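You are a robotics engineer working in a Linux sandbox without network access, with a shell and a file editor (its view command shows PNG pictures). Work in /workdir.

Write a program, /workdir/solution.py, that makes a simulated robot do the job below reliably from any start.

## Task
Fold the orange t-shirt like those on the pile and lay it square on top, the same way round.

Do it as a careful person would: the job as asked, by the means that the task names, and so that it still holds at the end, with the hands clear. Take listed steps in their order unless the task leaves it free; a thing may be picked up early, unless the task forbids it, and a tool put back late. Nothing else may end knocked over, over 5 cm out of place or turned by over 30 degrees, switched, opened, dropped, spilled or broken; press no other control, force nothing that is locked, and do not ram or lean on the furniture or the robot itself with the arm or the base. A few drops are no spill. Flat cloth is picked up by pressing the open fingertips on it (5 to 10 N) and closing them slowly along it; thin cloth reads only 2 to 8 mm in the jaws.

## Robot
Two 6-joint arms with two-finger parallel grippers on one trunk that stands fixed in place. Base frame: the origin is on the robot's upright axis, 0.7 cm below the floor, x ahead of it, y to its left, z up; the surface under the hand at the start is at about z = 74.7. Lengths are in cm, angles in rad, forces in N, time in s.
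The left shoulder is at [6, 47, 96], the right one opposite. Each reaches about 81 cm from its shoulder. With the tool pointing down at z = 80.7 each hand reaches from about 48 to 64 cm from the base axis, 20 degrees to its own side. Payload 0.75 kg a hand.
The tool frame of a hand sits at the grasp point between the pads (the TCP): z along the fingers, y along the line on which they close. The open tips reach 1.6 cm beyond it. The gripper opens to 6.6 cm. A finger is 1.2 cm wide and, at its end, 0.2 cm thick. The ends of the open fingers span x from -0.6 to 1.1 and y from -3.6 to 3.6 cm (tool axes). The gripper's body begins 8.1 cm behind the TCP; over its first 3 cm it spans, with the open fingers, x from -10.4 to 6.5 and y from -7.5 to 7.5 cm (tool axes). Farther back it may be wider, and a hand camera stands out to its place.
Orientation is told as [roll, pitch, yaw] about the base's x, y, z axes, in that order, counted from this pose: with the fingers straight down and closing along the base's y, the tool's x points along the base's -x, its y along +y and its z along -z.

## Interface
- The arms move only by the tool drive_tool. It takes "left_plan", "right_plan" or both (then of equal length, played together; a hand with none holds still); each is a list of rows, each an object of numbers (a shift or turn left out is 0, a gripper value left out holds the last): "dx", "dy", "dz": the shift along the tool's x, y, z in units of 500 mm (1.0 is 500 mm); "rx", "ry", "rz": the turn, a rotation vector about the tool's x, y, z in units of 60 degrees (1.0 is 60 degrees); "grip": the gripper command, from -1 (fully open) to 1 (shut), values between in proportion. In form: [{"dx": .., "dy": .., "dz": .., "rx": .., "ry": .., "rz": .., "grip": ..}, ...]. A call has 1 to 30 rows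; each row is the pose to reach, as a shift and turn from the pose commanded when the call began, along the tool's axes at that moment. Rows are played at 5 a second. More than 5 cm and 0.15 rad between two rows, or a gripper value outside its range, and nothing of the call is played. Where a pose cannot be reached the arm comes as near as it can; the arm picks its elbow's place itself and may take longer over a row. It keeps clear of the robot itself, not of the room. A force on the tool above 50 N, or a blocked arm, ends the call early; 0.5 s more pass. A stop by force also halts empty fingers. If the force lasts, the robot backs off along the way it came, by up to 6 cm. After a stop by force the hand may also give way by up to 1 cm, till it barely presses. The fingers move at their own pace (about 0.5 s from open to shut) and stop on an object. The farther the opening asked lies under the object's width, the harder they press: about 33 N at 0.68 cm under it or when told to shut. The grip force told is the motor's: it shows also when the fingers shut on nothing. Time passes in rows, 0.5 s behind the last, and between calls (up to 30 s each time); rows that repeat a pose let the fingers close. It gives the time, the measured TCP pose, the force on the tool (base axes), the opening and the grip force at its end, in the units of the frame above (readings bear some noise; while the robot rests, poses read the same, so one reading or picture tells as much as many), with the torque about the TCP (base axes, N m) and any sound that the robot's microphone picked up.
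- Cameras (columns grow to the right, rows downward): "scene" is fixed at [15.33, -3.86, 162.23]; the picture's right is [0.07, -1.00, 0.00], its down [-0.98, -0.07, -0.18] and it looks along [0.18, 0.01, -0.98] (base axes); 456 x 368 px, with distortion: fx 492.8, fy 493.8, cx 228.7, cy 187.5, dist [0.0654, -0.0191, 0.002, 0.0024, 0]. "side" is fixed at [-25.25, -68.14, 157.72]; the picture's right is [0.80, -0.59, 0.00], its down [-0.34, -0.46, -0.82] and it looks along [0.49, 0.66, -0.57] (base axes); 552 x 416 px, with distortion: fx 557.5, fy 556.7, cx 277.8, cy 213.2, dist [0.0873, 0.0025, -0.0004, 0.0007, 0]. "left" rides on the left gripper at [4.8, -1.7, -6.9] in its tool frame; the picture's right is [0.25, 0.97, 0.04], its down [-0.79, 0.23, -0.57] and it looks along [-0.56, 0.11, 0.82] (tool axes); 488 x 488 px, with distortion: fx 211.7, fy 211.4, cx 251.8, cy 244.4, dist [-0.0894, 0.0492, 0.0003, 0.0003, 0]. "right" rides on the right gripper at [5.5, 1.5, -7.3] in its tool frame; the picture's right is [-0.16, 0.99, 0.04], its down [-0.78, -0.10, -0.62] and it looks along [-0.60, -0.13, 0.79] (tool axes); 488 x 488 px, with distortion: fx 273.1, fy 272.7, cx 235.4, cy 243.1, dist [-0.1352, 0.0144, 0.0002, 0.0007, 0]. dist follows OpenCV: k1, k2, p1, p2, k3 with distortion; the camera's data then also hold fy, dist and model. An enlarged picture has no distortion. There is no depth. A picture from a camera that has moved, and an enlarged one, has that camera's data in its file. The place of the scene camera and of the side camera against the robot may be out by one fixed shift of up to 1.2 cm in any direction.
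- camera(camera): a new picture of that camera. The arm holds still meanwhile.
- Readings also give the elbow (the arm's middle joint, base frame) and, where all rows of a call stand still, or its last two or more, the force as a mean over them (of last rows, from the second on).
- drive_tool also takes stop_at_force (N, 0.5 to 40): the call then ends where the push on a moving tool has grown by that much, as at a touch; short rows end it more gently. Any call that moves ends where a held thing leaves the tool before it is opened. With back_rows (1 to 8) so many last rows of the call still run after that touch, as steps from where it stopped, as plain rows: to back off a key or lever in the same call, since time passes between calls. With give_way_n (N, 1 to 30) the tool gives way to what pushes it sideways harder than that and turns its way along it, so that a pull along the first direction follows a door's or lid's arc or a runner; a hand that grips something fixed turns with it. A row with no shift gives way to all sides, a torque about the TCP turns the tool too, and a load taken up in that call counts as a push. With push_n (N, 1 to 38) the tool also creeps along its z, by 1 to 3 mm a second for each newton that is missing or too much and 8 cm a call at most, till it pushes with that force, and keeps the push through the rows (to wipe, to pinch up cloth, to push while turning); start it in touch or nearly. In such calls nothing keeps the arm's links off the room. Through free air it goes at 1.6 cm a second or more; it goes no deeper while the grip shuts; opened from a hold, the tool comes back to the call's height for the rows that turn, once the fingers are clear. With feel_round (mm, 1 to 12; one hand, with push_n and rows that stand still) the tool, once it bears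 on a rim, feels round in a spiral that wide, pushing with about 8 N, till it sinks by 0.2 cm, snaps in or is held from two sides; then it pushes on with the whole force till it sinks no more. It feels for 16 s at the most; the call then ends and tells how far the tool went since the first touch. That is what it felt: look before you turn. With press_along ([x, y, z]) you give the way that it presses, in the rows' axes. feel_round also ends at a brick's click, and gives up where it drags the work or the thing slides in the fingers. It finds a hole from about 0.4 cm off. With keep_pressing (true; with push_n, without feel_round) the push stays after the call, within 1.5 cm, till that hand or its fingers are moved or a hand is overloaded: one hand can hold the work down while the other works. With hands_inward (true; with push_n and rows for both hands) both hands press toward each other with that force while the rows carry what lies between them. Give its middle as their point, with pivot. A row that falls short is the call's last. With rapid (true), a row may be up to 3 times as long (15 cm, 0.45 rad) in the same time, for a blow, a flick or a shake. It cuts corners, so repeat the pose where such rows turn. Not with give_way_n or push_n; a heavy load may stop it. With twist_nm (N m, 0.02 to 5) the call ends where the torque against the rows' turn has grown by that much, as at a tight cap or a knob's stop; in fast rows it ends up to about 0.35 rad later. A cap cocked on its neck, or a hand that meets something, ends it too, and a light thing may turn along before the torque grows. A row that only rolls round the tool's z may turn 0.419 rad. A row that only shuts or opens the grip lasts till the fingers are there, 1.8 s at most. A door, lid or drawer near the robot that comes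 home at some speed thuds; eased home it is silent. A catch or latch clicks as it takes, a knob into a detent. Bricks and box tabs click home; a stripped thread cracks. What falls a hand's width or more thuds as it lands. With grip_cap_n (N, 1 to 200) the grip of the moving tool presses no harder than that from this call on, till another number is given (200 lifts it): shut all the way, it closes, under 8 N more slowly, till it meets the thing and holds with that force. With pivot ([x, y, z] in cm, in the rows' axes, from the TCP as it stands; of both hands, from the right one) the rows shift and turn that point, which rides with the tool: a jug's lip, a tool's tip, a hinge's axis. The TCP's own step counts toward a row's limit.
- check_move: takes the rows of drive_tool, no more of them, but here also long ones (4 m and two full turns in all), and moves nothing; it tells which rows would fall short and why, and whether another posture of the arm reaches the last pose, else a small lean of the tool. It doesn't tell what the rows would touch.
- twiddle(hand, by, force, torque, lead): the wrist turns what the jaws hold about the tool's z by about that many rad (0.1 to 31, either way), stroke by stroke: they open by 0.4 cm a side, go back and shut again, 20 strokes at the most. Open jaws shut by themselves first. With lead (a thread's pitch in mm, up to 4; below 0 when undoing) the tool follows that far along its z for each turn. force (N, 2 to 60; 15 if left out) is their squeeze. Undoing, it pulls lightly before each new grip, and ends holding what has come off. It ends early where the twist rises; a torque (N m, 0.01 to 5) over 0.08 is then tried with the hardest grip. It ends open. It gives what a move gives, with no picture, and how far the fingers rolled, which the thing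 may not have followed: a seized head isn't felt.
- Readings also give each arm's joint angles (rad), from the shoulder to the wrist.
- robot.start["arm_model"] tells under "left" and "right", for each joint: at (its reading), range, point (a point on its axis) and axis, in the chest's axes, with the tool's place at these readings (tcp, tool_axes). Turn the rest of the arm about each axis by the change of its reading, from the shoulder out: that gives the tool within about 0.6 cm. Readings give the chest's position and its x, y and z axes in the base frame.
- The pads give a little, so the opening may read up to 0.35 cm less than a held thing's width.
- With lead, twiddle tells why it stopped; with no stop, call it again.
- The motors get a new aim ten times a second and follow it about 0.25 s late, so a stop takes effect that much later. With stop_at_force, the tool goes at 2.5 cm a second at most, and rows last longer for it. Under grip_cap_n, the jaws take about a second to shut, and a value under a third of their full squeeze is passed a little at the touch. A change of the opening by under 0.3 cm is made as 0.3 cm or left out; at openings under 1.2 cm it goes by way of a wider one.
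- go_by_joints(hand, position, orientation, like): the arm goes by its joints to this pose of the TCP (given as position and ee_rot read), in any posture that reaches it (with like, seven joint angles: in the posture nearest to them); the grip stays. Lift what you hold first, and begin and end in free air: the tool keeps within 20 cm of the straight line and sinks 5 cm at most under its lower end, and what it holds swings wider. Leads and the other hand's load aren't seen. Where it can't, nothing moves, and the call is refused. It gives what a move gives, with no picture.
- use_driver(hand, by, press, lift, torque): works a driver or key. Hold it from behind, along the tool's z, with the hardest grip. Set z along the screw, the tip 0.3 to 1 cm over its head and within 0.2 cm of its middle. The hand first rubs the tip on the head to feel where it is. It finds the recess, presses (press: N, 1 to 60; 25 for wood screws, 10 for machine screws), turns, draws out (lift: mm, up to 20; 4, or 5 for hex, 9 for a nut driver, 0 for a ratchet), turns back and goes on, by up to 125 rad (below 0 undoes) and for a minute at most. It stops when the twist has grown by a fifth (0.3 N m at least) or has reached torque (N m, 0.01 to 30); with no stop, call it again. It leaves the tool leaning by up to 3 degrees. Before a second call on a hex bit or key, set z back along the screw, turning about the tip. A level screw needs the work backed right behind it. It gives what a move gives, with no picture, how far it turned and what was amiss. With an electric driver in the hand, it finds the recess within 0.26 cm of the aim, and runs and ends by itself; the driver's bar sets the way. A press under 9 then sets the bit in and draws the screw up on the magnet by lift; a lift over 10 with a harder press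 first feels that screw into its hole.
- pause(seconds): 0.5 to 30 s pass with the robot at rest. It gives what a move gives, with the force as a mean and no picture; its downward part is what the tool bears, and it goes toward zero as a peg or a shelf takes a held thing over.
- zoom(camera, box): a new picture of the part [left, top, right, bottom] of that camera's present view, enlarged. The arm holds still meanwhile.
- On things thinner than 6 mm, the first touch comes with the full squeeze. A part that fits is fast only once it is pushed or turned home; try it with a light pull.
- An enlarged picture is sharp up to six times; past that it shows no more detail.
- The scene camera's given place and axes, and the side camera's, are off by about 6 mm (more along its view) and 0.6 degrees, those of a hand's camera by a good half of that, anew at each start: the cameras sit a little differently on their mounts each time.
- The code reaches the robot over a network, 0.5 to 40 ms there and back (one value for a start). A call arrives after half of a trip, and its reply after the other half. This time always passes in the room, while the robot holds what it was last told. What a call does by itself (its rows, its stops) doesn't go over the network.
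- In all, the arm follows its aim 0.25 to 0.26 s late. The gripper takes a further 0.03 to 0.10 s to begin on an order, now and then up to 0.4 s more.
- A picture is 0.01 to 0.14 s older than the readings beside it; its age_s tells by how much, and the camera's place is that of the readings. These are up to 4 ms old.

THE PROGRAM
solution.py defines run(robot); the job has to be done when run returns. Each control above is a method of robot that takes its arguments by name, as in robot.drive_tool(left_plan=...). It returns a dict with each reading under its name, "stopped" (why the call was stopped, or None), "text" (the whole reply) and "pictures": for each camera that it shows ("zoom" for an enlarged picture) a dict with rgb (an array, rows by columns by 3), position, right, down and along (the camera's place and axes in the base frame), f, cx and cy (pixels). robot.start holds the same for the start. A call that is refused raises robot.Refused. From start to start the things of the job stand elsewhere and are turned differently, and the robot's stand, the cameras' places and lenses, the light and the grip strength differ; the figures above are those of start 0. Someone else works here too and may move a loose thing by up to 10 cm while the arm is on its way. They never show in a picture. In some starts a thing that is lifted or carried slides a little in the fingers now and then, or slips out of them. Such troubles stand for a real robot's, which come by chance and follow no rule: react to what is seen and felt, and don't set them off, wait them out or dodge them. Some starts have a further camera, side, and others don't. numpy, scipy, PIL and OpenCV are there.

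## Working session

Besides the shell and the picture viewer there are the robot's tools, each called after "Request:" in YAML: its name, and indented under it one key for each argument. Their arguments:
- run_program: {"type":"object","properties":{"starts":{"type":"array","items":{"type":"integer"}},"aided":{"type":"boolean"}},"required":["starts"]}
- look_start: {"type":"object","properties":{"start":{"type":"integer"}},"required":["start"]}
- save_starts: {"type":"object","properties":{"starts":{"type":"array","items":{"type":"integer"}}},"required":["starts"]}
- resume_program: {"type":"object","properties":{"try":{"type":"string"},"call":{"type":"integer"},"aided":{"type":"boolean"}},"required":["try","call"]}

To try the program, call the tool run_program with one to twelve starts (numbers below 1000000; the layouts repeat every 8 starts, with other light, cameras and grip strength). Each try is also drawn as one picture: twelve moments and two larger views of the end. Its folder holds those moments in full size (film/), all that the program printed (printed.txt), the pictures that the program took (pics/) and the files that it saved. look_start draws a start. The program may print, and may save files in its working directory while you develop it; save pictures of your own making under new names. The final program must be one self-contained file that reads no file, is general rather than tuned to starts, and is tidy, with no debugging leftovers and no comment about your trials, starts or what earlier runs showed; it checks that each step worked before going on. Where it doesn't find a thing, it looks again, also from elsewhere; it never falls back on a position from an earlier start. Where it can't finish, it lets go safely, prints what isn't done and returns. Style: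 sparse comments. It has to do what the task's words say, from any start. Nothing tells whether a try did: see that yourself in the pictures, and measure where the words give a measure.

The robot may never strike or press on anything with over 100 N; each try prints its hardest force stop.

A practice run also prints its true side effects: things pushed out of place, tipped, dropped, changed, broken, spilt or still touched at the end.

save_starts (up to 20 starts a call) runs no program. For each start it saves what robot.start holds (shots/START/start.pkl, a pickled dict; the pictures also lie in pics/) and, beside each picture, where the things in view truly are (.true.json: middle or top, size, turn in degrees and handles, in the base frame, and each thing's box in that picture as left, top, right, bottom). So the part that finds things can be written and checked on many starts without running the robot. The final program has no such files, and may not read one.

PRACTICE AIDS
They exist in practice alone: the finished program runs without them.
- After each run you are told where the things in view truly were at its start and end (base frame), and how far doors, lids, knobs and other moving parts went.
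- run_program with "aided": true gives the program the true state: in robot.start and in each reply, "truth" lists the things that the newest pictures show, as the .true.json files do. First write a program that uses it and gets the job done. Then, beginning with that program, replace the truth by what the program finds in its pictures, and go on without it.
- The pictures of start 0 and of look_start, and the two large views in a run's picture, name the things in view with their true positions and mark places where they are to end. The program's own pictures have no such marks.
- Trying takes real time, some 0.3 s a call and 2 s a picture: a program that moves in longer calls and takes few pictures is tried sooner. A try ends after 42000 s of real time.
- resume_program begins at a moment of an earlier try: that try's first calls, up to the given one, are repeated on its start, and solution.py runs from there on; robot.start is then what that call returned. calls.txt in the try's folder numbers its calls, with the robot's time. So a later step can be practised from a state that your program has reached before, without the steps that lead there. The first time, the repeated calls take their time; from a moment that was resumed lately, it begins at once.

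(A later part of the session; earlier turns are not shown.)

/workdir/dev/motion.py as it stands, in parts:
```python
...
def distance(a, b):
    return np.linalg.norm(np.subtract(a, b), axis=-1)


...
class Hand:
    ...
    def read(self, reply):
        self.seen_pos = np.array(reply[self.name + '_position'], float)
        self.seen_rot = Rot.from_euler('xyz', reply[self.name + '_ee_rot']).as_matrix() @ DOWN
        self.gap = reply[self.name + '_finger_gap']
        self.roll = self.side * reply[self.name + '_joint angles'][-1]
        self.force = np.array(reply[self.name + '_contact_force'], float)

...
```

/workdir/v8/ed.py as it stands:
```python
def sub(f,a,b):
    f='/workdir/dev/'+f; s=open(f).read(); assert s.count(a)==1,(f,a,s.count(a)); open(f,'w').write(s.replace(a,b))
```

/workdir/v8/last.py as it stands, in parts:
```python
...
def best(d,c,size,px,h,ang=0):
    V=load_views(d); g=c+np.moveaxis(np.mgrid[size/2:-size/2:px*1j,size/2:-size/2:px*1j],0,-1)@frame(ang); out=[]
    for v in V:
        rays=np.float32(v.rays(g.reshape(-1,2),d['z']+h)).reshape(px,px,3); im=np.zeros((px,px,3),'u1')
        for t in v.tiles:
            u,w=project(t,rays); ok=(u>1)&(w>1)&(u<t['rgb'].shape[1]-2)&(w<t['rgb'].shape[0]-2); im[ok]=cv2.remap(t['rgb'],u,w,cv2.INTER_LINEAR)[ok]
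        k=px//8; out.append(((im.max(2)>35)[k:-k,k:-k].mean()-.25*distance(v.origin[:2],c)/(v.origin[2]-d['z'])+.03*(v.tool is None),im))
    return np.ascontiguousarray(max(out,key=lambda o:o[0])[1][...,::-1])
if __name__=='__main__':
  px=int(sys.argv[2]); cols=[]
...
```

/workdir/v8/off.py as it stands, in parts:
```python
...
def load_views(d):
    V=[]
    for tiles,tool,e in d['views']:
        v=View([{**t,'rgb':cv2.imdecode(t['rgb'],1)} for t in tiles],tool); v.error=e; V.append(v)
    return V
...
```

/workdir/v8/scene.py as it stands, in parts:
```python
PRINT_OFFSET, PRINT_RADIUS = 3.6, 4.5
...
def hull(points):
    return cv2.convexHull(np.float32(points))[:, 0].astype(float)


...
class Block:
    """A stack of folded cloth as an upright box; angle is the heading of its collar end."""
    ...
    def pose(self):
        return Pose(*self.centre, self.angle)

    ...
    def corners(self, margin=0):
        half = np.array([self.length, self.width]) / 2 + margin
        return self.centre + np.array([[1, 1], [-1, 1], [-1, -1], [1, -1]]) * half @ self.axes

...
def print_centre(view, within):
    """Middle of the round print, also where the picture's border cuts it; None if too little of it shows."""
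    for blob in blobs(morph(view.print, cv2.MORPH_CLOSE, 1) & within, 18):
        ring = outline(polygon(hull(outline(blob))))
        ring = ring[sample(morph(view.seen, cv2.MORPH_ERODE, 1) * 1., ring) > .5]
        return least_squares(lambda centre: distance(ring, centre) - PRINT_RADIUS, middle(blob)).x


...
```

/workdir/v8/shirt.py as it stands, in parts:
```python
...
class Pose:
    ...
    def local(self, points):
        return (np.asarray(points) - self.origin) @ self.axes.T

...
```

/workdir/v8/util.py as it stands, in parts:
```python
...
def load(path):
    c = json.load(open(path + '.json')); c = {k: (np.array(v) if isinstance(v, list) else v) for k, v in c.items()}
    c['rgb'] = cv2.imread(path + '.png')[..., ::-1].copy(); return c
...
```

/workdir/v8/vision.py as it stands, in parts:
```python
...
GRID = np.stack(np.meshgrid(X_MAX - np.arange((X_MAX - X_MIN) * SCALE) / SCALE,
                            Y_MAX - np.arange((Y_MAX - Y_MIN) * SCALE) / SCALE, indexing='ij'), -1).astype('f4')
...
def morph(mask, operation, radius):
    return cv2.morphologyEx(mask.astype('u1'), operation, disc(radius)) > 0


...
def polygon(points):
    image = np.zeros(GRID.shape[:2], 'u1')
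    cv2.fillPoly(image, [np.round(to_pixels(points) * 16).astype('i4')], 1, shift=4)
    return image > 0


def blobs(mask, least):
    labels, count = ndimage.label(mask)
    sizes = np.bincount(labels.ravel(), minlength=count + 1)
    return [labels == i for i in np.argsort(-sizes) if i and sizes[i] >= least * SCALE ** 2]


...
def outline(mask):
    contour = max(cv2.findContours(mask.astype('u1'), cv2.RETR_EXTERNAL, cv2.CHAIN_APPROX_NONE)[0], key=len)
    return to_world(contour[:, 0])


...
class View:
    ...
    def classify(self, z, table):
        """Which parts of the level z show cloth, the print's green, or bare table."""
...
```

View /workdir/m.png

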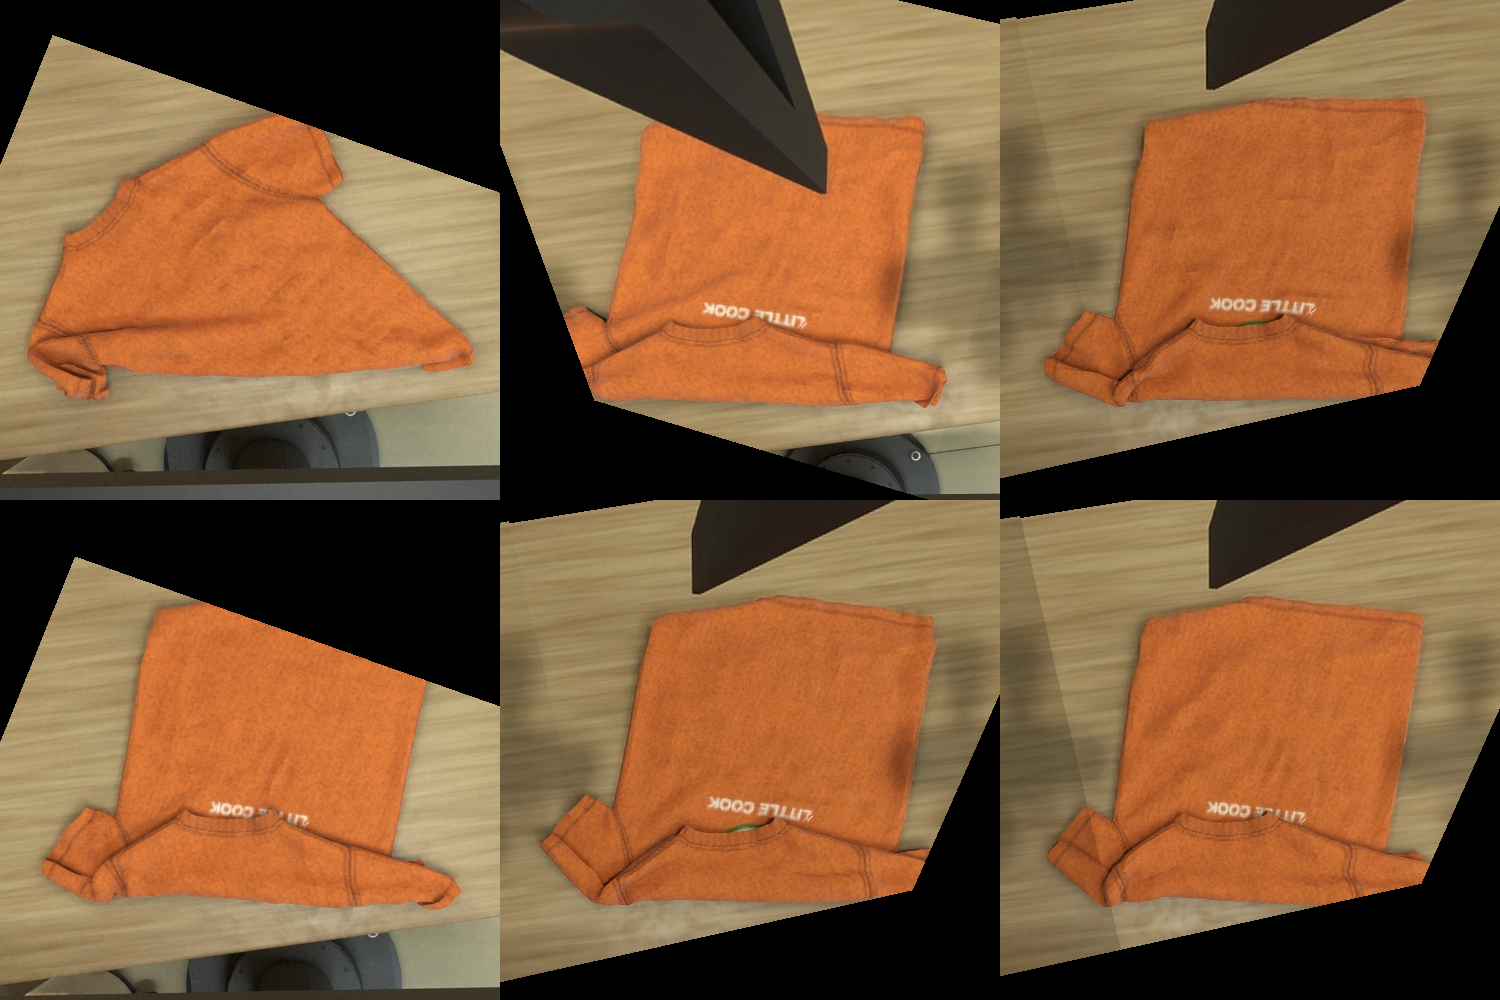

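```bash
cd /workdir/runs; for k in 144 149; do echo == $k; awk '/^held/{p=1} p&&/^CHECK/{exit} p' 055_start$k/log.txt | awk '/^span/{n++} n>=2' | grep -vE "^ snap|^ slabs" | cut -c1-200 | head -75; done
```

```text
== 144
span 9.088217861052392
  l t496.8 (17s) cmd [ 27.9  -8.9 104. ] err [-1.  -0.4 -1. ] F [-5.3  2.3 -0.3] gap 0.42 
  r t496.8 (17s) cmd [ 26.6 -20.5 104. ] err [-0.4  0.1 -0.5] F [ 5.1  5.5 -0.9] gap 0.76 
  l t498.6 (36s) cmd [28.9 -8.5 96. ] err [-1.  -0.6 -0.4] F [ 0.  -5.5  2.8] gap 0.42 
  r t498.6 (36s) cmd [ 26.9 -20.7  95.5] err [-0.5  0.5 -0.1] F [0.1 4.6 2.8] gap 0.76 
  l t499.5 (24s) cmd [28.9 -8.3 95.4] err [-1.  -0.7 -0.3] F [-0.2 -6.1  2.6] gap 0.42 
  r t499.5 (24s) cmd [ 27.  -21.   95.1] err [-0.6  0.5 -0.1] F [0.1 7.2 2.8] gap 0.76 
  l t501.4 (69s) cmd [38.7 -9.4 95.3] err [-1.8 -0.7 -1. ] F [-7.7  1.7  0.8] gap 0.42 
  r t501.4 (69s) cmd [ 36.9 -22.2  95.1] err [-1.3  0.9 -0.5] F [-6.9  5.7 -1.1] gap 0.72 
  l t503.2 (74s) cmd [ 45.5 -10.1  91.1] err [-2. -1. -1.] F [-9.4  3.5  1.4] gap 0.42 
  r t503.2 (74s) cmd [ 43.6 -23.2  90.6] err [-1.4  1.2 -0.7] F [-6.3  4.6  0.3] gap 0.72 
  l t504.9 (83s) cmd [ 48.7 -10.3  83.1] err [-2. -1. -1.] F [-9.3  3.2  4.4] gap 0.42 
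  r t504.9 (83s) cmd [ 46.8 -23.9  82.8] err [-1.6  1.3 -0.5] F [-7.3  3.4  2.2] gap 0.72 
  l t505.6 (32s) cmd [ 46.6 -11.3  83.1] err [-0.5 -0.  -2. ] F [ 10.1 -12.   -3.4] gap 0.42 
  r t505.6 (32s) cmd [ 45.2 -22.6  82.8] err [-0.6  0.3 -1.1] F [ 7.2  3.7 -3.9] gap 0.72 
LOOK 27 lain area 0 [[47.8, -13.8, 81.5], [47.7, -16.9, 81.5], [34.6, -17.1, 81.1], [41.3, -17.2, 79.8]] [49.6, -15.4, 84.1] 0.2 real 3961
 true [[-9.2, -8.7], [10.7, -7.7], [9.2, 7.1], [-9.5, 8.8]] pile [[-11.5, -6.7], [9.0, -9.7], [11.7, 8.4], [-9.4, 9.1]] neck [9.59 1.78] thick 4.5
MISPLACED lime [-5.42  0.14] sides [10.9 -8.2] [10.83 -8.67] bounds [1.9  0.27] [False  True]
  l t509.4 (120s) cmd [ 36.7  -9.9 103. ] err [-0.5 -0.5 -2.3] F [  8.5 -12.8  -0.5] gap 0.42 
  r t509.4 (120s) cmd [ 35.3 -21.6 103. ] err [-0.1  0.3 -1. ] F [ 5.8  6.7 -2.6] gap 0.72 
  l t510.8 (27s) cmd [ 27.7  -9.2 104. ] err [-0.3 -0.4 -1.9] F [  5.1 -11.7   0.2] gap 0.42 
  r t510.8 (27s) cmd [ 26.6 -20.9 104. ] err [-0.   0.2 -0.7] F [ 5.7  6.3 -2. ] gap 0.72 
  l t512.5 (43s) cmd [28.  -8.8 96.8] err [-0.8 -0.3 -0.4] F [ 0.3 -6.3  1.4] gap 0.42 
  r t512.5 (43s) cmd [ 26.6 -21.2  95.6] err [-0.5  0.4  0. ] F [0.  7.  3.6] gap 0.72 
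  l t513.4 (25s) cmd [28.6 -8.9 95.3] err [-1.1 -0.3 -0.4] F [-0.7 -3.1  1.6] gap 0.42 
  r t513.4 (25s) cmd [ 27.  -21.3  94.9] err [-0.6  0.4 -0.1] F [-0.1  7.1  2.4] gap 0.72 
  l t515.7 (55s) cmd [ 40.  -10.1  95.5] err [-1.5 -0.5 -1.2] F [-8.8  5.1  0.9] gap 0.42 
  r t515.7 (55s) cmd [ 38.3 -22.5  95.1] err [-1.1  0.7 -0.7] F [-5.5  3.9 -0.5] gap 0.72 
  l t517.5 (68s) cmd [ 46.5 -10.6  91.3] err [-1.7 -0.8 -1.2] F [-11.3   6.9   1.7] gap 0.42 
  r t517.5 (68s) cmd [ 44.9 -23.3  90.8] err [-1.4  1.  -0.7] F [-5.9  4.2  0.4] gap 0.72 
  l t519.3 (65s) cmd [ 48.  -11.5  83. ] err [-0. -0. -0.] F [ 1.7 -4.8  0.9] gap 0.42 
  r t519.3 (65s) cmd [ 46.9 -22.9  82.3] err [-0. -0. -0.] F [-7.   3.9  2.6] gap 0.72 
  ! None ['left hand out of reach, approached as far as the arm can: row 6 (row 6: joint 2 at its end (1 is at the shoulder); short by 0.5 cm and 0.017 rad)']
  l t520.2 (38s) cmd [ 48.  -11.5  82.1] err [ 0.2  0.2 -0.2] F [ 3.8 -8.   0. ] gap 0.42 
  r t520.2 (38s) cmd [ 46.8 -22.9  82.1] err [ 0.3  0.  -0.2] F [ 4.4  6.8 -0.3] gap 0.72 
  l t520.9 (32s) cmd [ 48.2 -11.3  82.1] err [-0.   0.  -0.2] F [-3.1 -3.6  3. ] gap 0.42 
  r t520.9 (32s) cmd [ 47.2 -22.9  82.1] err [-0.  -0.  -0.2] F [-4.3  4.6  0.9] gap 0.72 
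LOOK 31 lain area 40 [[49.9, -13.9, 82.7], [49.6, -17.3, 82.2], [36.3, -18.2, 80.9], [42.7, -17.3, 79.9]] [51.4, -15.9, 85.4] 0.21 real 4448
 true [[-7.7, -9.4], [13.0, -8.0], [10.5, 7.7], [-8.2, 8.4]] pile [[-9.0, -9.4], [9.0, -9.8], [11.5, 8.6], [-9.4, 9.2]] neck [11.12  1.4 ] thick 5.8
MISPLACED lime [-1.13 -0.03] sides [10.9 -8.2] [10.83 -9.12] bounds [ 1.9  -0.19] [False  True]
  l t524.6 (138s) cmd [ 38.  -10.3 103. ] err [ 0.6 -0.  -1.5] F [  6.9 -13.7  -0.4] gap 0.42 
  r t524.6 (138s) cmd [ 36.7 -22.  103. ] err [ 0.9 -0.2 -0.7] F [ 7.3  8.1 -2.1] gap 0.72 
  l t526.3 (29s) cmd [ 27.8  -9.  104. ] err [ 1.   0.  -1.1] F [  6.3 -12.2   0.5] gap 0.42 
  r t526.3 (29s) cmd [ 26.6 -20.7 104. ] err [ 1.  -0.2 -0.4] F [ 6.5  6.  -0.8] gap 0.72 
  l t528.0 (38s) cmd [26.8 -9.  96. ] err [1.2 0.3 0.4] F [ 1.9 -5.3  1.8] gap 0.42 
  r t528.0 (38s) cmd [ 26.6 -20.5  95.3] err [ 0.8 -0.2  0.3] F [1.1 5.3 3.2] gap 0.72 
  l t528.9 (28s) cmd [26.7 -9.4 94.5] err [1.4 0.4 0.4] F [ 1.3 -5.1  2.3] gap 0.42 
  r t528.9 (28s) cmd [ 26.6 -20.5  94.7] err [ 1.  -0.2  0. ] F [2.4 4.6 1.5] gap 0.72 
  l t530.6 (49s) cmd [ 34.8 -10.4  94.6] err [ 0.3  0.5 -0.4] F [-7.1  3.8  0.9] gap 0.42 
  r t530.6 (49s) cmd [ 33.9 -21.4  95. ] err [ 0.  -0.2 -0.3] F [-6.5  2.8 -1.1] gap 0.72 
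  l t532.4 (53s) cmd [ 41.9 -11.3  90.5] err [ 0.1  0.4 -0.5] F [-8.9  5.9  1.6] gap 0.42 
  r t532.4 (53s) cmd [ 40.9 -22.1  90.4] err [-0.  -0.1 -0.2] F [-6.9  3.3 -0.4] gap 0.72 
  l t534.2 (62s) cmd [ 45.2 -11.5  82.6] err [ 0.1  0.2 -0.5] F [-11.1   7.7   3.7] gap 0.42 
  r t534.2 (62s) cmd [ 44.  -22.5  82.3] err [-0.1 -0.  -0.1] F [-5.4  2.8  3.1] gap 0.72 
  l t534.9 (25s) cmd [ 45.2 -11.3  82.6] err [-0.   0.  -0.6] F [ 5.9 -9.3 -0.1] gap 0.42 
  r t534.9 (25s) cmd [ 43.9 -22.5  82.3] err [-0.  -0.  -0.1] F [-6.1  2.8  3.2] gap 0.72 
LOOK 35 lain area 0 [[46.9, -13.8, 81.6], [46.6, -17.1, 81.7], [33.0, -18.2, 81.1], [38.8, -16.6, 79.7]] [49.2, -15.7, 83.7] 0.21 real 4883
 true [[-10.9, -9.9], [9.8, -7.9], [7.9, 7.3], [-11.8, 8.2]] pile [[-11.5, -6.7], [9.0, -9.7], [11.6, 8.6], [-9.4, 9.2]] neck [9.01 1.43] thick 5.4
MISPLACED lime [-4.48 -0.4 ] sides [10.9 -8.2] [10.83 -9.66] bounds [ 1.9  -0.73] [False  True]
  l t538.4 (75s) cmd [48.5 -5.8 84.1] err [ 0.7  1.1 -2.3] F [12.1 -8.6 -4.4] gap 3.00 
  l t540.2 (26s) cmd [ 43.  -12.9  85.3] err [ 1.2  1.3 -1. ] F [-9.7  9.9  3.6] gap 0.00 
  l t541.3 (21s) cmd [ 41.9 -14.2  81.6] err [ 1.7  1.4 -0.5] F [-8.  10.2  4.6] gap 0.00 
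  r t544.0 (66s) cmd [ 45.3 -27.7  83.6] err [ 0.3 -0.9 -0.9] F [-1.8  0.6 -3.2] gap 3.00 
  l t547.9 (26s) cmd [41.6 -2.6 98.2] err [ 1.1  0.7 -1.7] F [ 6.3 -6.1 -1.6] gap 0.00 
  r t547.9 (26s) cmd [ 38.4 -30.1  98.2] err [ 0.7 -0.8 -0.6] F [ 4.4  1.  -2.2] gap 3.00 
  l t553.2 (3s) cmd [ 30.  45. 112.] err [ 0.3  0.8 -0.5] F [ 4.5 -0.2  2. ] gap 6.57 
  r t553.2 (3s) cmd [ 30. -45. 112.] err [-0.1 -0.4 -0.8] F [ 0.   0.9 -4.7] gap 6.57 
  l t556.7 (1s) cmd [ 34.  21. 119.] err [ 0.1  0.1 -0.7] F [-7.4  7.  -8.1] gap 6.57 
  r t556.7 (1s) cmd [ 34. -21. 119.] err [ 0.3  0.  -0.5] F [-7.4 -7.  -8.7] gap 6.57 
  l t557.9 (1s) cmd [ 37.5  20.  120. ] err [ 0.1  0.1 -0.8] F [-5.9  8.  -8.6] gap 6.57 
  r t557.9 (1s) cmd [ 37.5 -20.  120. ] err [ 0.1 -0.1 -0.6] F [-6.7 -5.8 -8.3] gap 6.57 
  l t559.0 (1s) cmd [ 41.  19. 120.] err [ 0.3 -0.1 -1. ] F [ 5.9 -6.8  5.5] gap 6.57 
  r t559.0 (1s) cmd [ 41. -19. 120.] err [ 0.1 -0.  -0.2] F [2.5 0.7 5.8] gap 6.57 
follow 0.8244514106583072 21.47363143752565 18.85321033074912 7.219626081959426
LOOK 42 top area 0 [[47.3, -15.9, 80.4], [47.5, -18.2, 80.6], [33.4, -18.2, 81.0], [38.9, -16.7, 79.8]] [50.6, -16.8, 81.1] 0.23 real 5124
== 149
span 11.109954132070593
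  l t464.3 (14s) cmd [ 27.6  -8.2 102.7] err [-0.9 -0.3 -0.6] F [-3.1 -1.5  2. ] gap 0.65 
  r t464.3 (14s) cmd [ 26.7 -21.9 102.7] err [-0.4  0.1 -0.6] F [ 4.9  7.6 -2. ] gap 0.62 
  l t466.1 (34s) cmd [28.5 -7.9 94.3] err [-1.  -0.4 -0.1] F [ 1.  -7.1  3.3] gap 0.65 
  r t466.1 (34s) cmd [ 27.1 -22.   94.3] err [-0.6  0.3 -0.1] F [1.5 6.1 1.4] gap 0.62 
  l t467.0 (23s) cmd [28.6 -7.7 93.8] err [-1.  -0.5 -0.1] F [ 0.6 -7.3  3.1] gap 0.65 
  r t467.0 (23s) cmd [ 27.3 -22.2  93.8] err [-0.7  0.5 -0.1] F [-0.1  7.6  2.6] gap 0.62 
  l t469.1 (71s) cmd [37.6 -8.3 93.9] err [-1.6 -0.7 -0.7] F [-4.5  0.2  1.2] gap 0.65 
  r t469.1 (71s) cmd [ 36.4 -23.   93.9] err [-1.4  0.8 -0.7] F [-5.7  6.1 -1.4] gap 0.62 
  l t470.8 (61s) cmd [44.2 -8.7 89.5] err [-1.8 -0.8 -0.8] F [-7.9  2.7  2.7] gap 0.66 
  r t470.8 (61s) cmd [ 43.1 -23.7  89.6] err [-1.6  1.4 -0.7] F [-7.8  5.8 -0.1] gap 0.62 
  l t472.5 (60s) cmd [47.5 -8.7 82.8] err [-2.1 -1.1 -0.7] F [-8.9  1.3  3.2] gap 0.66 
  r t472.5 (60s) cmd [ 46.4 -24.4  82.7] err [-2.   1.8 -0.7] F [-7.   5.9  1.5] gap 0.62 
  l t473.2 (29s) cmd [47.8 -8.4 82.7] err [-2.2 -1.4 -0.5] F [-8.5  2.8  4.8] gap 0.68 
  r t473.2 (29s) cmd [ 46.8 -24.9  82.7] err [-2.1  2.1 -0.6] F [-7.3  7.8  0.7] gap 0.62 
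  l t474.0 (27s) cmd [45.6 -9.9 82.7] err [-0.8 -0.2 -1.7] F [  9.9 -12.2  -1.3] gap 0.66 
  r t474.0 (27s) cmd [ 44.7 -22.8  82.7] err [-1.   0.4 -1.3] F [ 6.8  5.5 -5.1] gap 0.62 
LOOK 26 lain area 0 [[50.2, -15.0, 82.6], [51.4, -17.5, 81.1], [37.2, -15.0, 80.8], [42.7, -11.5, 78.9]] [49.0, -15.8, 84.4] 0.22 real 3789
 true [[-9.7, 8.5], [-5.8, -11.6], [11.6, -6.3], [9.2, 9.2]] pile [[-9.4, 8.9], [-8.5, -9.9], [9.5, -9.3], [11.2, 9.1]] neck [9.17 1.28] thick 6.5
MISPLACED lime [-2.54 -1.75] sides [9.99  nan] [9.99  nan] bounds [-0.36   nan] [False False]
  l t477.6 (120s) cmd [ 35.6  -8.7 101.7] err [-0.1 -0.4 -1.9] F [  6.7 -12.1   1.4] gap 0.65 
  r t477.6 (120s) cmd [ 34.7 -22.5 101.7] err [-0.1  0.4 -1.1] F [ 5.7  6.2 -2.1] gap 0.61 
  l t479.1 (27s) cmd [ 28.4  -6.5 102.7] err [-0.1 -0.4 -1.6] F [  5.6 -11.9   0.7] gap 0.65 
  r t479.1 (27s) cmd [ 26.8 -20.1 102.7] err [-0.2  0.1 -0.7] F [ 5.7  5.8 -2. ] gap 0.61 
  l t480.8 (44s) cmd [28.5 -6.  95.3] err [-0.8 -0.5 -0.3] F [ 1.3 -4.9  3.6] gap 0.65 
  r t480.8 (44s) cmd [ 26.8 -20.2  94.4] err [-0.5  0.3 -0.1] F [-0.5  4.9  3.9] gap 0.62 
  l t481.7 (22s) cmd [29.1 -6.  94. ] err [-1.  -0.5 -0.3] F [-0.8 -4.3  1.5] gap 0.65 
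  r t481.7 (22s) cmd [ 26.8 -20.4  93.8] err [-0.5  0.4 -0.1] F [0.2 5.6 1.9] gap 0.62 
  l t483.4 (41s) cmd [36.9 -7.2 94.1] err [-1.6 -0.5 -0.9] F [-6.   1.2  1.5] gap 0.65 
  r t483.4 (41s) cmd [ 34.3 -21.6  93.9] err [-1.3  0.6 -0.6] F [-5.9  4.9 -1.1] gap 0.61 
  l t485.1 (53s) cmd [43.5 -8.1 89.7] err [-1.8 -0.8 -0.9] F [-8.6  2.9  0.9] gap 0.65 
  r t485.1 (53s) cmd [ 41.  -22.7  89.5] err [-1.4  0.9 -0.7] F [-6.4  3.8  0.4] gap 0.62 
  l t486.9 (68s) cmd [46.7 -8.4 82.9] err [-2.1 -1.  -0.8] F [-8.9  2.2  2.6] gap 0.66 
  r t486.9 (68s) cmd [ 44.2 -23.4  82.6] err [-1.6  1.3 -0.7] F [-6.7  5.3  2.5] gap 0.62 
  l t487.6 (24s) cmd [47.  -8.2 82.8] err [-2.3 -1.3 -0.8] F [-9.6  3.9  3.8] gap 0.66 
  r t487.6 (24s) cmd [ 44.4 -23.9  82.6] err [-1.8  1.6 -0.6] F [-5.9  5.6  1.8] gap 0.62 
  l t488.4 (23s) cmd [44.7 -9.5 82.8] err [-0.8 -0.2 -1.9] F [  9.8 -12.2  -1.4] gap 0.66 
  r t488.4 (23s) cmd [ 42.6 -22.3  82.6] err [-0.8  0.3 -1.2] F [ 5.7  4.2 -6. ] gap 0.61 
LOOK 30 lain area 0 [[49.3, -14.7, 82.2], [50.0, -17.9, 80.8], [35.6, -14.5, 80.8], [41.5, -10.8, 78.9]] [47.3, -15.8, 84.2] 0.22 real 4222
 true [[-10.4, 10.0], [-8.4, -10.6], [9.5, -6.8], [8.3, 9.2]] pile [[-9.5, 8.8], [-8.5, -10.0], [9.5, -9.4], [11.0, 9.1]] neck [7.37 1.13] thick 6.5
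MISPLACED lime [-6.04 -0.66] sides [9.99  nan] [10.52   nan] bounds [0.17  nan] [ True False]
  l t492.0 (114s) cmd [ 34.9  -7.5 101.7] err [-0.3 -0.3 -1.7] F [  6.4 -10.9  -0.3] gap 0.65 
  r t492.0 (114s) cmd [ 32.7 -21.1 101.7] err [-0.1  0.2 -0.9] F [ 6.   6.3 -1.8] gap 0.61 
  l t493.1 (22s) cmd [ 28.3  -6.7 102.7] err [-0.3 -0.3 -1.5] F [  6.  -10.9   0. ] gap 0.65 
  r t493.1 (22s) cmd [ 26.8 -20.3 102.7] err [-0.   0.2 -0.6] F [ 5.8  6.3 -1.2] gap 0.61 
  l t494.9 (40s) cmd [28.6 -6.4 95.2] err [-0.8 -0.3 -0.3] F [ 0.3 -6.6  1.6] gap 0.65 
  r t494.9 (40s) cmd [ 26.8 -20.5  94.4] err [-0.4  0.2 -0. ] F [1.4 3.9 2.6] gap 0.61 
  l t495.8 (19s) cmd [29.1 -6.4 94. ] err [-1.  -0.4 -0.2] F [ 0.  -6.   2.3] gap 0.65 
  r t495.8 (19s) cmd [ 26.8 -20.6  93.7] err [-0.5  0.3 -0. ] F [-0.6  5.7  2.8] gap 0.61 
  l t497.7 (56s) cmd [38.7 -7.8 94. ] err [-1.4 -0.5 -0.9] F [-6.3  2.3  1.3] gap 0.65 
  r t497.7 (56s) cmd [ 36.3 -22.   93.8] err [-1.2  0.6 -0.7] F [-5.5  3.4 -0.3] gap 0.61 
  l t499.5 (53s) cmd [45.2 -8.6 89.8] err [-1.5 -0.8 -1. ] F [-5.9  2.4  2.7] gap 0.65 
  r t499.5 (53s) cmd [ 43.  -23.1  89.5] err [-1.3  0.9 -0.6] F [-6.9  3.9 -0.3] gap 0.61 
  l t501.2 (65s) cmd [48.3 -8.7 83. ] err [-1.9 -1.1 -0.9] F [-11.2   5.5   4. ] gap 0.66 
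  r t501.2 (65s) cmd [ 46.2 -23.8  82.6] err [-1.6  1.3 -0.6] F [-6.8  4.4  2.7] gap 0.62 
  l t501.9 (26s) cmd [48.8 -8.4 82.9] err [-2.  -1.4 -0.7] F [ 3.4 -9.   1.9] gap 0.66 
  r t501.9 (26s) cmd [ 46.4 -24.2  82.6] err [-1.6  1.6 -0.6] F [-6.3  6.   1.1] gap 0.62 
  l t502.6 (27s) cmd [46.7 -9.8 82.9] err [-0.9 -0.  -2. ] F [ 10.8 -12.7  -3.2] gap 0.66 
  r t502.6 (27s) cmd [ 44.8 -22.6  82.6] err [-0.6  0.5 -1.2] F [ 5.7  5.2 -5.1] gap 0.61 
LOOK 34 lain area 0 [[51.7, -14.7, 82.2], [52.3, -18.1, 80.7], [37.6, -15.2, 80.0], [43.6, -11.0, 78.7]] [49.4, -16.0, 84.4] 0.22 real 4654
 true [[-8.4, 9.5], [-6.0, -11.1], [11.7, -6.9], [10.2, 9.3]] pile [[-9.5, 8.8], [-8.6, -9.8], [9.5, -9.4], [10.9, 9.1]] neck [9.47 0.99] thick 6.6
MISPLACED lime [-1.69 -1.07] sides [9.99  nan] [9.99  nan] bounds [-0.36   nan] [False False]
  l t506.1 (105s) cmd [51.  -4.2 85.4] err [-0.5  0.1 -2.9] F [ 13.1 -10.3  -4.8] gap 2.96 
  l t507.9 (37s) cmd [ 44.5 -11.2  85.2] err [-0.4  0.4 -1.5] F [-7.1  6.8  2.8] gap 0.00 
  l t509.0 (28s) cmd [ 45.  -11.6  82. ] err [-0.4  0.2 -1.2] F [-4.1  4.2  5. ] gap 0.00 
  r t511.7 (60s) cmd [ 47.  -29.2  84.5] err [-0.8  0.1 -1.3] F [-3.9  0.9 -2.1] gap 3.02 
  l t515.1 (20s) cmd [43.4 -0.9 98.1] err [-0.1 -0.1 -2.4] F [ 8.7 -7.8 -1.3] gap 0.00 
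  r t515.1 (20s) cmd [ 39.2 -30.2  98.1] err [ 0.1 -0.2 -1. ] F [ 6.5 -0.5 -2.2] gap 3.02 
  l t520.2 (3s) cmd [ 30.  45. 112.] err [ 0.2 -0.1 -0.3] F [ 5.  -0.6  3.1] gap 6.58 
  r t520.2 (3s) cmd [ 30. -45. 112.] err [-0.   0.1 -0.9] F [-1.  -0.5 -4.4] gap 6.60 
  l t522.1 (1s) cmd [ 34.  21. 119.] err [ 0.1  0.2 -0.6] F [-5.7  4.9 -6.8] gap 6.58 
  r t522.1 (1s) cmd [ 34. -21. 119.] err [ 0.1  0.1 -0.8] F [-7.1 -7.2 -7.6] gap 6.60 
  l t523.3 (1s) cmd [ 37.5  20.  120. ] err [ 0.2  0.2 -0.9] F [-5.8  7.3 -8.3] gap 6.58 
  r t523.3 (1s) cmd [ 37.5 -20.  120. ] err [ 0.2  0.2 -0.8] F [ -7.1  -7.  -10.2] gap 6.60 
  l t524.6 (1s) cmd [ 41.  19. 120.] err [ 0.2 -0.  -0.7] F [-1.3  1.7 -0.8] gap 6.58 
```

```bash
cd /workdir/dev; sed -n '/^class View/,/^def register/p' vision.py; cat off.py; cat > t_lime.py <<'E'
import sys; A=sys.argv[1:]; sys.argv=['x']
exec(open('last.py').read().split("if __name__")[0])
ims=[]
for a in A:
  for f in sorted(glob.glob(f'/workdir/runs/{a}*/look*_lain.pkl')):
    d=pickle.load(open(f,'rb')); v=load_views(d)[0]; p=d['pile']; pile=Block(p['centre'],p['angle'],p['length'],p['width'],p['height'])
    v.classify(d['z']+pile.height+3,polygon(d['table'])); c=print_centre(v,polygon(pile.corners(1)))
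    px=270; S=34; im=best(d,pile.centre,S,px,pile.height+3,pile.angle)
    def uv(l): return tuple(int(x) for x in ((S/2-np.array(l)[::-1])/S*px))
    l=None
    if c is not None: l=pile.pose.local(c); cv2.circle(im,uv(l),int(4.5/S*px),(255,0,0),1)
    cv2.rectangle(im,uv([pile.length/2,pile.width/2]),uv([-pile.length/2,-pile.width/2]),(255,255,255),1)
    cv2.putText(im,f.split('start')[1][:10]+' '+str(None if l is None else l.round(1)),(2,12),0,.45,(255,255,255),1); ims.append(im)
ims+=[ims[0]*0]*(-len(ims)%6)
cv2.imwrite('/workdir/m.png',np.vstack([np.hstack(ims[i:i+6]) for i in range(0,len(ims),6)]))
E
python3 t_lime.py 055
```

```text
class View:
    """Enlarged pictures from one camera place, with the correction of that place."""

    def __init__(self, tiles, tool=None):
        self.tiles, self.tool = tiles, tool
        self.origin = np.array(tiles[0]['position'], float)
        self.pivot = self.origin if tool is None else tool[0]
        self.spread = np.repeat([.012, .9] if tool is None else [.07, .4], 3)
        self.error = np.zeros(6)

    def place(self, error=None):
        error = self.error if error is None else error
        spin = turn(error[:3])
        return self.pivot + spin @ (self.origin - self.pivot) + error[3:], spin

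    def ground(self, rays, z, error=None):
        centre, spin = self.place(error)
        rays = rays @ spin.T
        return centre[:2] + rays[:, :2] * (z - centre[2]) / rays[:, 2:]

    def rays(self, xy, z, error=None):
        centre, spin = self.place(error)
        return (np.column_stack([xy, np.full(len(xy), z)]) - centre) @ spin

    def flat(self, z):
        """The picture laid onto the level z, and where it shows that level."""
        rays = self.rays(GRID.reshape(-1, 2), z).astype('f4')
        free = np.ones(len(rays), bool)
        if self.tool is not None:
            pos, rot = self.tool
            fingers = np.cross(rot[:, 1], pos + rot @ [1.5, 0, TIP + .2] - self.origin)
            free = rays @ fingers * (rot[:, 0] @ fingers) > 0
        total, weight = np.zeros((*GRID.shape[:2], 3), 'f4'), np.zeros(GRID.shape[:2], 'f4')
        for tile in self.tiles:
            u, v = project(tile, rays.reshape(total.shape))
            rows, columns = tile['rgb'].shape[:2]
            inside = np.clip(np.minimum(np.minimum(u, columns - 1 - u), np.minimum(v, rows - 1 - v)) - 1, 0, 30)
            rgb = cv2.remap(cv2.GaussianBlur(tile['rgb'], (0, 0), .6), u, v, cv2.INTER_LINEAR).astype('f4')
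            inside *= free.reshape(weight.shape) & (rgb.max(2) > 2)
            shared = (inside > 0) & (weight > 0)
            if shared.sum() > 200:
                rgb *= total[shared].sum(0) / (rgb[shared] * weight[shared, None]).sum(0)
            total += rgb * inside[..., None]
            weight += inside
        return total / np.maximum(weight, 1e-6)[..., None], weight > 0

    def find_grain(self, z):
        rgb, seen = self.flat(z)
        seen = seen & (rgb.max(2) > 40)
        red = chroma(rgb)[..., 0]
        bare = morph(seen & (abs(red - np.median(red[seen])) < .17), cv2.MORPH_ERODE, .8)

        def mean(image, cm):
            return blur(image * bare, cm) / (blur(bare, cm) + 1e-4)
        grey = np.log(rgb.mean(2) + 4)
        grain = (mean(grey, .16) - mean(grey, .8)) * bare
        self.grain, self.bare, self.rgb = grain / np.sqrt(mean(grain ** 2, 2.4) + 1e-5), bare, rgb

    def classify(self, z, table):
        """Which parts of the level z show cloth, the print's green, or bare table."""
        self.rgb, seen = self.flat(z)
        self.seen = seen = morph(seen, cv2.MORPH_ERODE, .4)
        tint, light = chroma(self.rgb), self.rgb.max(2)
        sample = seen & table & (light > 40)
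        if area(sample) < 50:
            self.cloth = self.green = self.print = self.clear = sample & False
            return
        wood = sample & (tint[..., 0] < np.percentile(tint[sample, 0], 25) + .12)
        self.green = sample & (tint[..., 0] < min(np.median(tint[wood, 0]) - .15, .02)) & (tint[..., 1] > .35)
        tint -= np.median(tint[wood], 0)
        red = sample & (tint[..., 0] > .25)
        orange = np.median(tint[red], 0) if area(red) > 30 else np.array([.4, .4])
        weights = orange * [1, .25]
        share = tint @ (weights / (weights @ orange))
        cloth = morph(seen & (share > .55) & (tint[..., 0] > .12), cv2.MORPH_OPEN, .2)
        self.green = morph(morph(self.green, cv2.MORPH_CLOSE, .6), cv2.MORPH_OPEN, .4) & morph(cloth, cv2.MORPH_DILATE, 5)
        self.cloth = ndimage.binary_fill_holes(morph(cloth | self.green, cv2.MORPH_CLOSE, .3))
        self.print = morph(self.cloth & ~cloth, cv2.MORPH_OPEN, 1)
        self.clear = seen & ~self.cloth & (abs(share) < .55) & (light > .35 * np.median(light[wood]))

    def weave(self, patch, levels):
        """The cloth's fine pattern as it would look on a patch of each level; zero where the view does not show it."""
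        greys = [np.log(tile['rgb'][..., :2].sum(2, dtype='f4') + 8) for tile in self.tiles]
        coarse = .3 * self.tiles[0]['f'] / distance(self.origin, at(patch.mean((0, 1)), levels[0]))
        patterns = [cv2.GaussianBlur(grey, (0, 0), .8) - cv2.GaussianBlur(grey, (0, 0), coarse) for grey in greys]
        for z in levels:
            rays, image = np.float32(self.rays(patch.reshape(-1, 2), z)).reshape(*patch.shape[:2], 3), 0
            for tile, pattern in zip(self.tiles, patterns):
                part = cv2.remap(pattern, *project(tile, rays), cv2.INTER_LINEAR)
                image = np.where(part != 0, part, image)
            yield image / np.sqrt(cv2.GaussianBlur(image ** 2, (0, 0), 2.4) + 1e-6)

    def features(self):
        image = np.clip(128 + 45 * self.grain, 0, 255).astype('u1')
        points, looks = cv2.SIFT_create(contrastThreshold=.02, edgeThreshold=30).detectAndCompute(image, self.bare.astype('u1'))
        return to_world(np.reshape([p.pt for p in points], (-1, 2)) - .25), looks


def match_features(a, b):
    """Rough pairs of table points, found however far the views are off."""
    (spots_a, looks_a), (spots_b, looks_b) = a, b
    if min(len(spots_a), len(spots_b)) < 10:
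        return np.zeros((0, 2, 2))
    pairs = np.reshape([(spots_a[m.queryIdx], spots_b[m.trainIdx]) for m, n in cv2.BFMatcher().knnMatch(looks_a, looks_b, k=2)
                        if m.distance < .85 * n.distance], (-1, 2, 2))
    pairs = pairs[np.linalg.norm(pairs[:, 0] - pairs[:, 1], axis=1) < 16]
    if len(pairs) < 12:
        return pairs[:0]
    good = cv2.findHomography(pairs[:, 0], pairs[:, 1], cv2.RANSAC, .45)[1]
    return pairs[good[:, 0] > 0] if good is not None and good.sum() >= 12 else pairs[:0]


def match_patches(a, b, reach):
    """Exact pairs of table points in two views that agree to within reach."""
    h, w, r = 12, 20, int(reach * SCALE)
    shared = cv2.blur((a.bare & b.bare).astype('f4'), (2 * w + 1, 2 * h + 1))
    pairs = []
    for row in range(h + r, shared.shape[0] - h - r, 16):
        for column in range(w + r, shared.shape[1] - w - r, 24):
            if shared[row, column] < .9:
                continue
            score = cv2.matchTemplate(b.grain[row - h - r:row + h + r + 1, column - w - r:column + w + r + 1],
                                      a.grain[row - h:row + h + 1, column - w:column + w + 1], cv2.TM_CCOEFF_NORMED)
            _, best, _, (u, v) = cv2.minMaxLoc(score)
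            if best < .65 or not (0 < u < 2 * r and 0 < v < 2 * r):
                continue
            n = score[v - 1:v + 2, u - 1:u + 2]
            mixed = (n[2, 2] + n[0, 0] - n[0, 2] - n[2, 0]) / 4
            bend = np.array([[n[1, 0] + n[1, 2] - 2 * best, mixed], [mixed, n[0, 1] + n[2, 1] - 2 * best]])
            if np.linalg.det(bend) > 1e-5:
                fine = np.linalg.solve(bend, [(n[1, 0] - n[1, 2]) / 2, (n[0, 1] - n[2, 1]) / 2])
                pairs.append(to_world([[column, row], np.array([column + u - r, row + v - r]) + fine]))
    return np.reshape(pairs, (-1, 2, 2))


def adjust(free, links, z, z_spread, noise):
    """Correct the free views' places and the table's height so that paired points coincide."""
    links = [(a, b, a.rays(pairs[:, 0], z), b.rays(pairs[:, 1], z)) for a, b, pairs in links if len(pairs) >= 3]
    if not links:
        return z

    def residuals(x):
        errors = {v: x[6 * i:6 * i + 6] for i, v in enumerate(free)}
        gaps = []
        for a, b, rays_a, rays_b in links:
            rays = b.rays(a.ground(rays_a, x[-1], errors.get(a)), x[-1], errors.get(b))
            gaps.append((rays * rays_b[:, 2:] / rays[:, 2:] - rays_b)[:, :2])
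        gaps = np.concatenate(gaps) / [noise, 3 * noise]
        gaps /= np.sqrt(1 + soft * np.sum(gaps ** 2, axis=1, keepdims=True) ** power)
        return np.concatenate([gaps.ravel(), *[errors[v] / v.spread for v in free], [(x[-1] - z) / z_spread]])
    x = np.concatenate([*[v.error for v in free], [z]])
    for soft, power in ((1, .5), (.25, .9)):
        x = least_squares(residuals, x, x_scale='jac', max_nfev=20, ftol=1e-4).x
    for i, v in enumerate(free):
        v.error = x[6 * i:6 * i + 6]
    return x[-1]


def register(free, known, z, z_spread, rough=True):
import os,sys,glob; os.makedirs('/tmp/mock',exist_ok=True); os.chdir('/tmp/mock')
for _f in ('motion','vision','scene','shirt','job'): exec(compile(open(f'/workdir/dev/{_f}.py').read(),_f+'.py','exec'))
def load_views(d):
    V=[]
    for tiles,tool,e in d['views']:
        v=View([{**t,'rgb':cv2.imdecode(t['rgb'],1)} for t in tiles],tool); v.error=e; V.append(v)
    return V
def load_look(f,full=False):
    d=pickle.load(open(f,'rb')); p=d['pile']; d['pile']=Block(p['centre'],p['angle'],p['length'],p['width'],p['height'])
    if full:
        V=load_views(d); top=polygon(d['table'])
        for v in V: v.classify(d['z'],top)
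        s=Sight(V,d['z'],top,d['pile'])
    else:
        s=Sight.__new__(Sight); s.mask=np.unpackbits(d['mask']).reshape(GRID.shape[:2])>0; s.area=area(s.mask)
        s.depth=blur(ndimage.distance_transform_edt(s.mask)-ndimage.distance_transform_edt(~s.mask),.3)/SCALE
    d['im']=cv2.imread(f[:-3]+'jpg'); d['tee']=next((t for t in d['truth'] if 'own_corners' in t),None)
    if not full:
        c=chroma(d['im'][...,::-1]); s.green=morph((c[...,0]<-.02)&(c[...,1]>.2),cv2.MORPH_CLOSE,.6)&s.mask
    return s,d
def line(im,pts,col,closed=True): cv2.polylines(im,[np.round(to_pixels(pts)*16).astype('i4')],closed,col,1,cv2.LINE_AA,4)
def dot(im,p,col,r=2): cv2.circle(im,tuple(np.round(to_pixels(p[:2])).astype(int).tolist()),r,col,-1)
def sheet(ims,cols,sc=1,box=(52,-26)):
    ims=[cv2.resize(i[30:360,(64-box[0])*5:(64-box[1])*5],None,fx=sc,fy=sc,interpolation=cv2.INTER_AREA if sc<1 else cv2.INTER_CUBIC) for i in ims]; ims+=[ims[0]*0]*(-len(ims)%cols)
    cv2.imwrite('/workdir/m.png',np.vstack([np.hstack(ims[i:i+cols]) for i in range(0,len(ims),cols)]))
def text(im,s,row=0): cv2.putText(im,s,(66,48+18*row),0,.55,(255,255,255),3); cv2.putText(im,s,(66,48+18*row),0,.55,(0,0,0),1)
```

View /workdir/m.png

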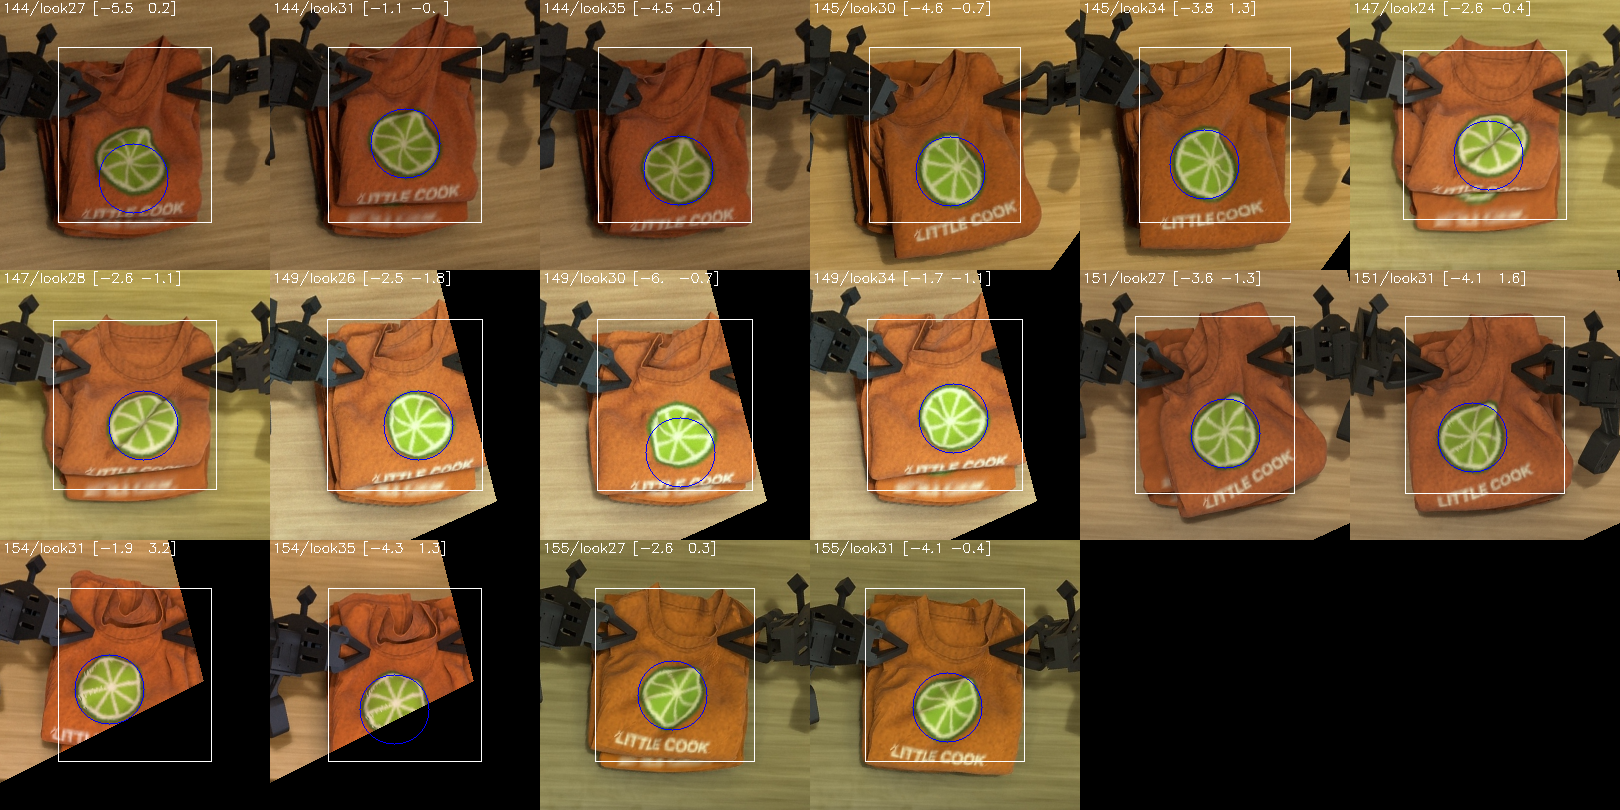

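```bash
cd /workdir/dev; mkdir -p ../v9 && cp *.py ../v9/; cat ed.py; grep -n "def morph" -A4 vision.py; grep -n "def disc" -A3 vision.py; PYTHONPATH=. python3 - <<'E'
from ed import sub
sub('scene.py',"""    for blob in blobs(morph(view.print, cv2.MORPH_CLOSE, 1) & within, 18):
        ring = outline(polygon(hull(outline(blob))))
""","""    marks = morph(view.print, cv2.MORPH_CLOSE, 1) & within
    core = GRID.reshape(-1, 2)[np.argmax(ndimage.distance_transform_edt(marks))]
    for blob in blobs(morph(marks, cv2.MORPH_OPEN, 1.8) & (distance(GRID, core) < PRINT_RADIUS + 1), 18):
        ring = outline(polygon(hull(outline(blob))))
""")
E
sed -i 's/px=270/px=200/; s/%6/%8/; s/i+6/i+8/; s/len(ims),6/len(ims),8/' t_lime.py; python3 t_lime.py 054 055
```

```text
def sub(f,a,b):
    f='/workdir/dev/'+f; s=open(f).read(); assert s.count(a)==1,(f,a,s.count(a)); open(f,'w').write(s.replace(a,b))
25:def morph(mask, operation, radius):
26-    return cv2.morphologyEx(mask.astype('u1'), operation, disc(radius)) > 0
27-
28-
29-def blur(image, cm):
20:def disc(radius):
21-    size = 2 * int(round(radius * SCALE)) + 1
22-    return cv2.getStructuringElement(cv2.MORPH_ELLIPSE, (size, size))
23-
```

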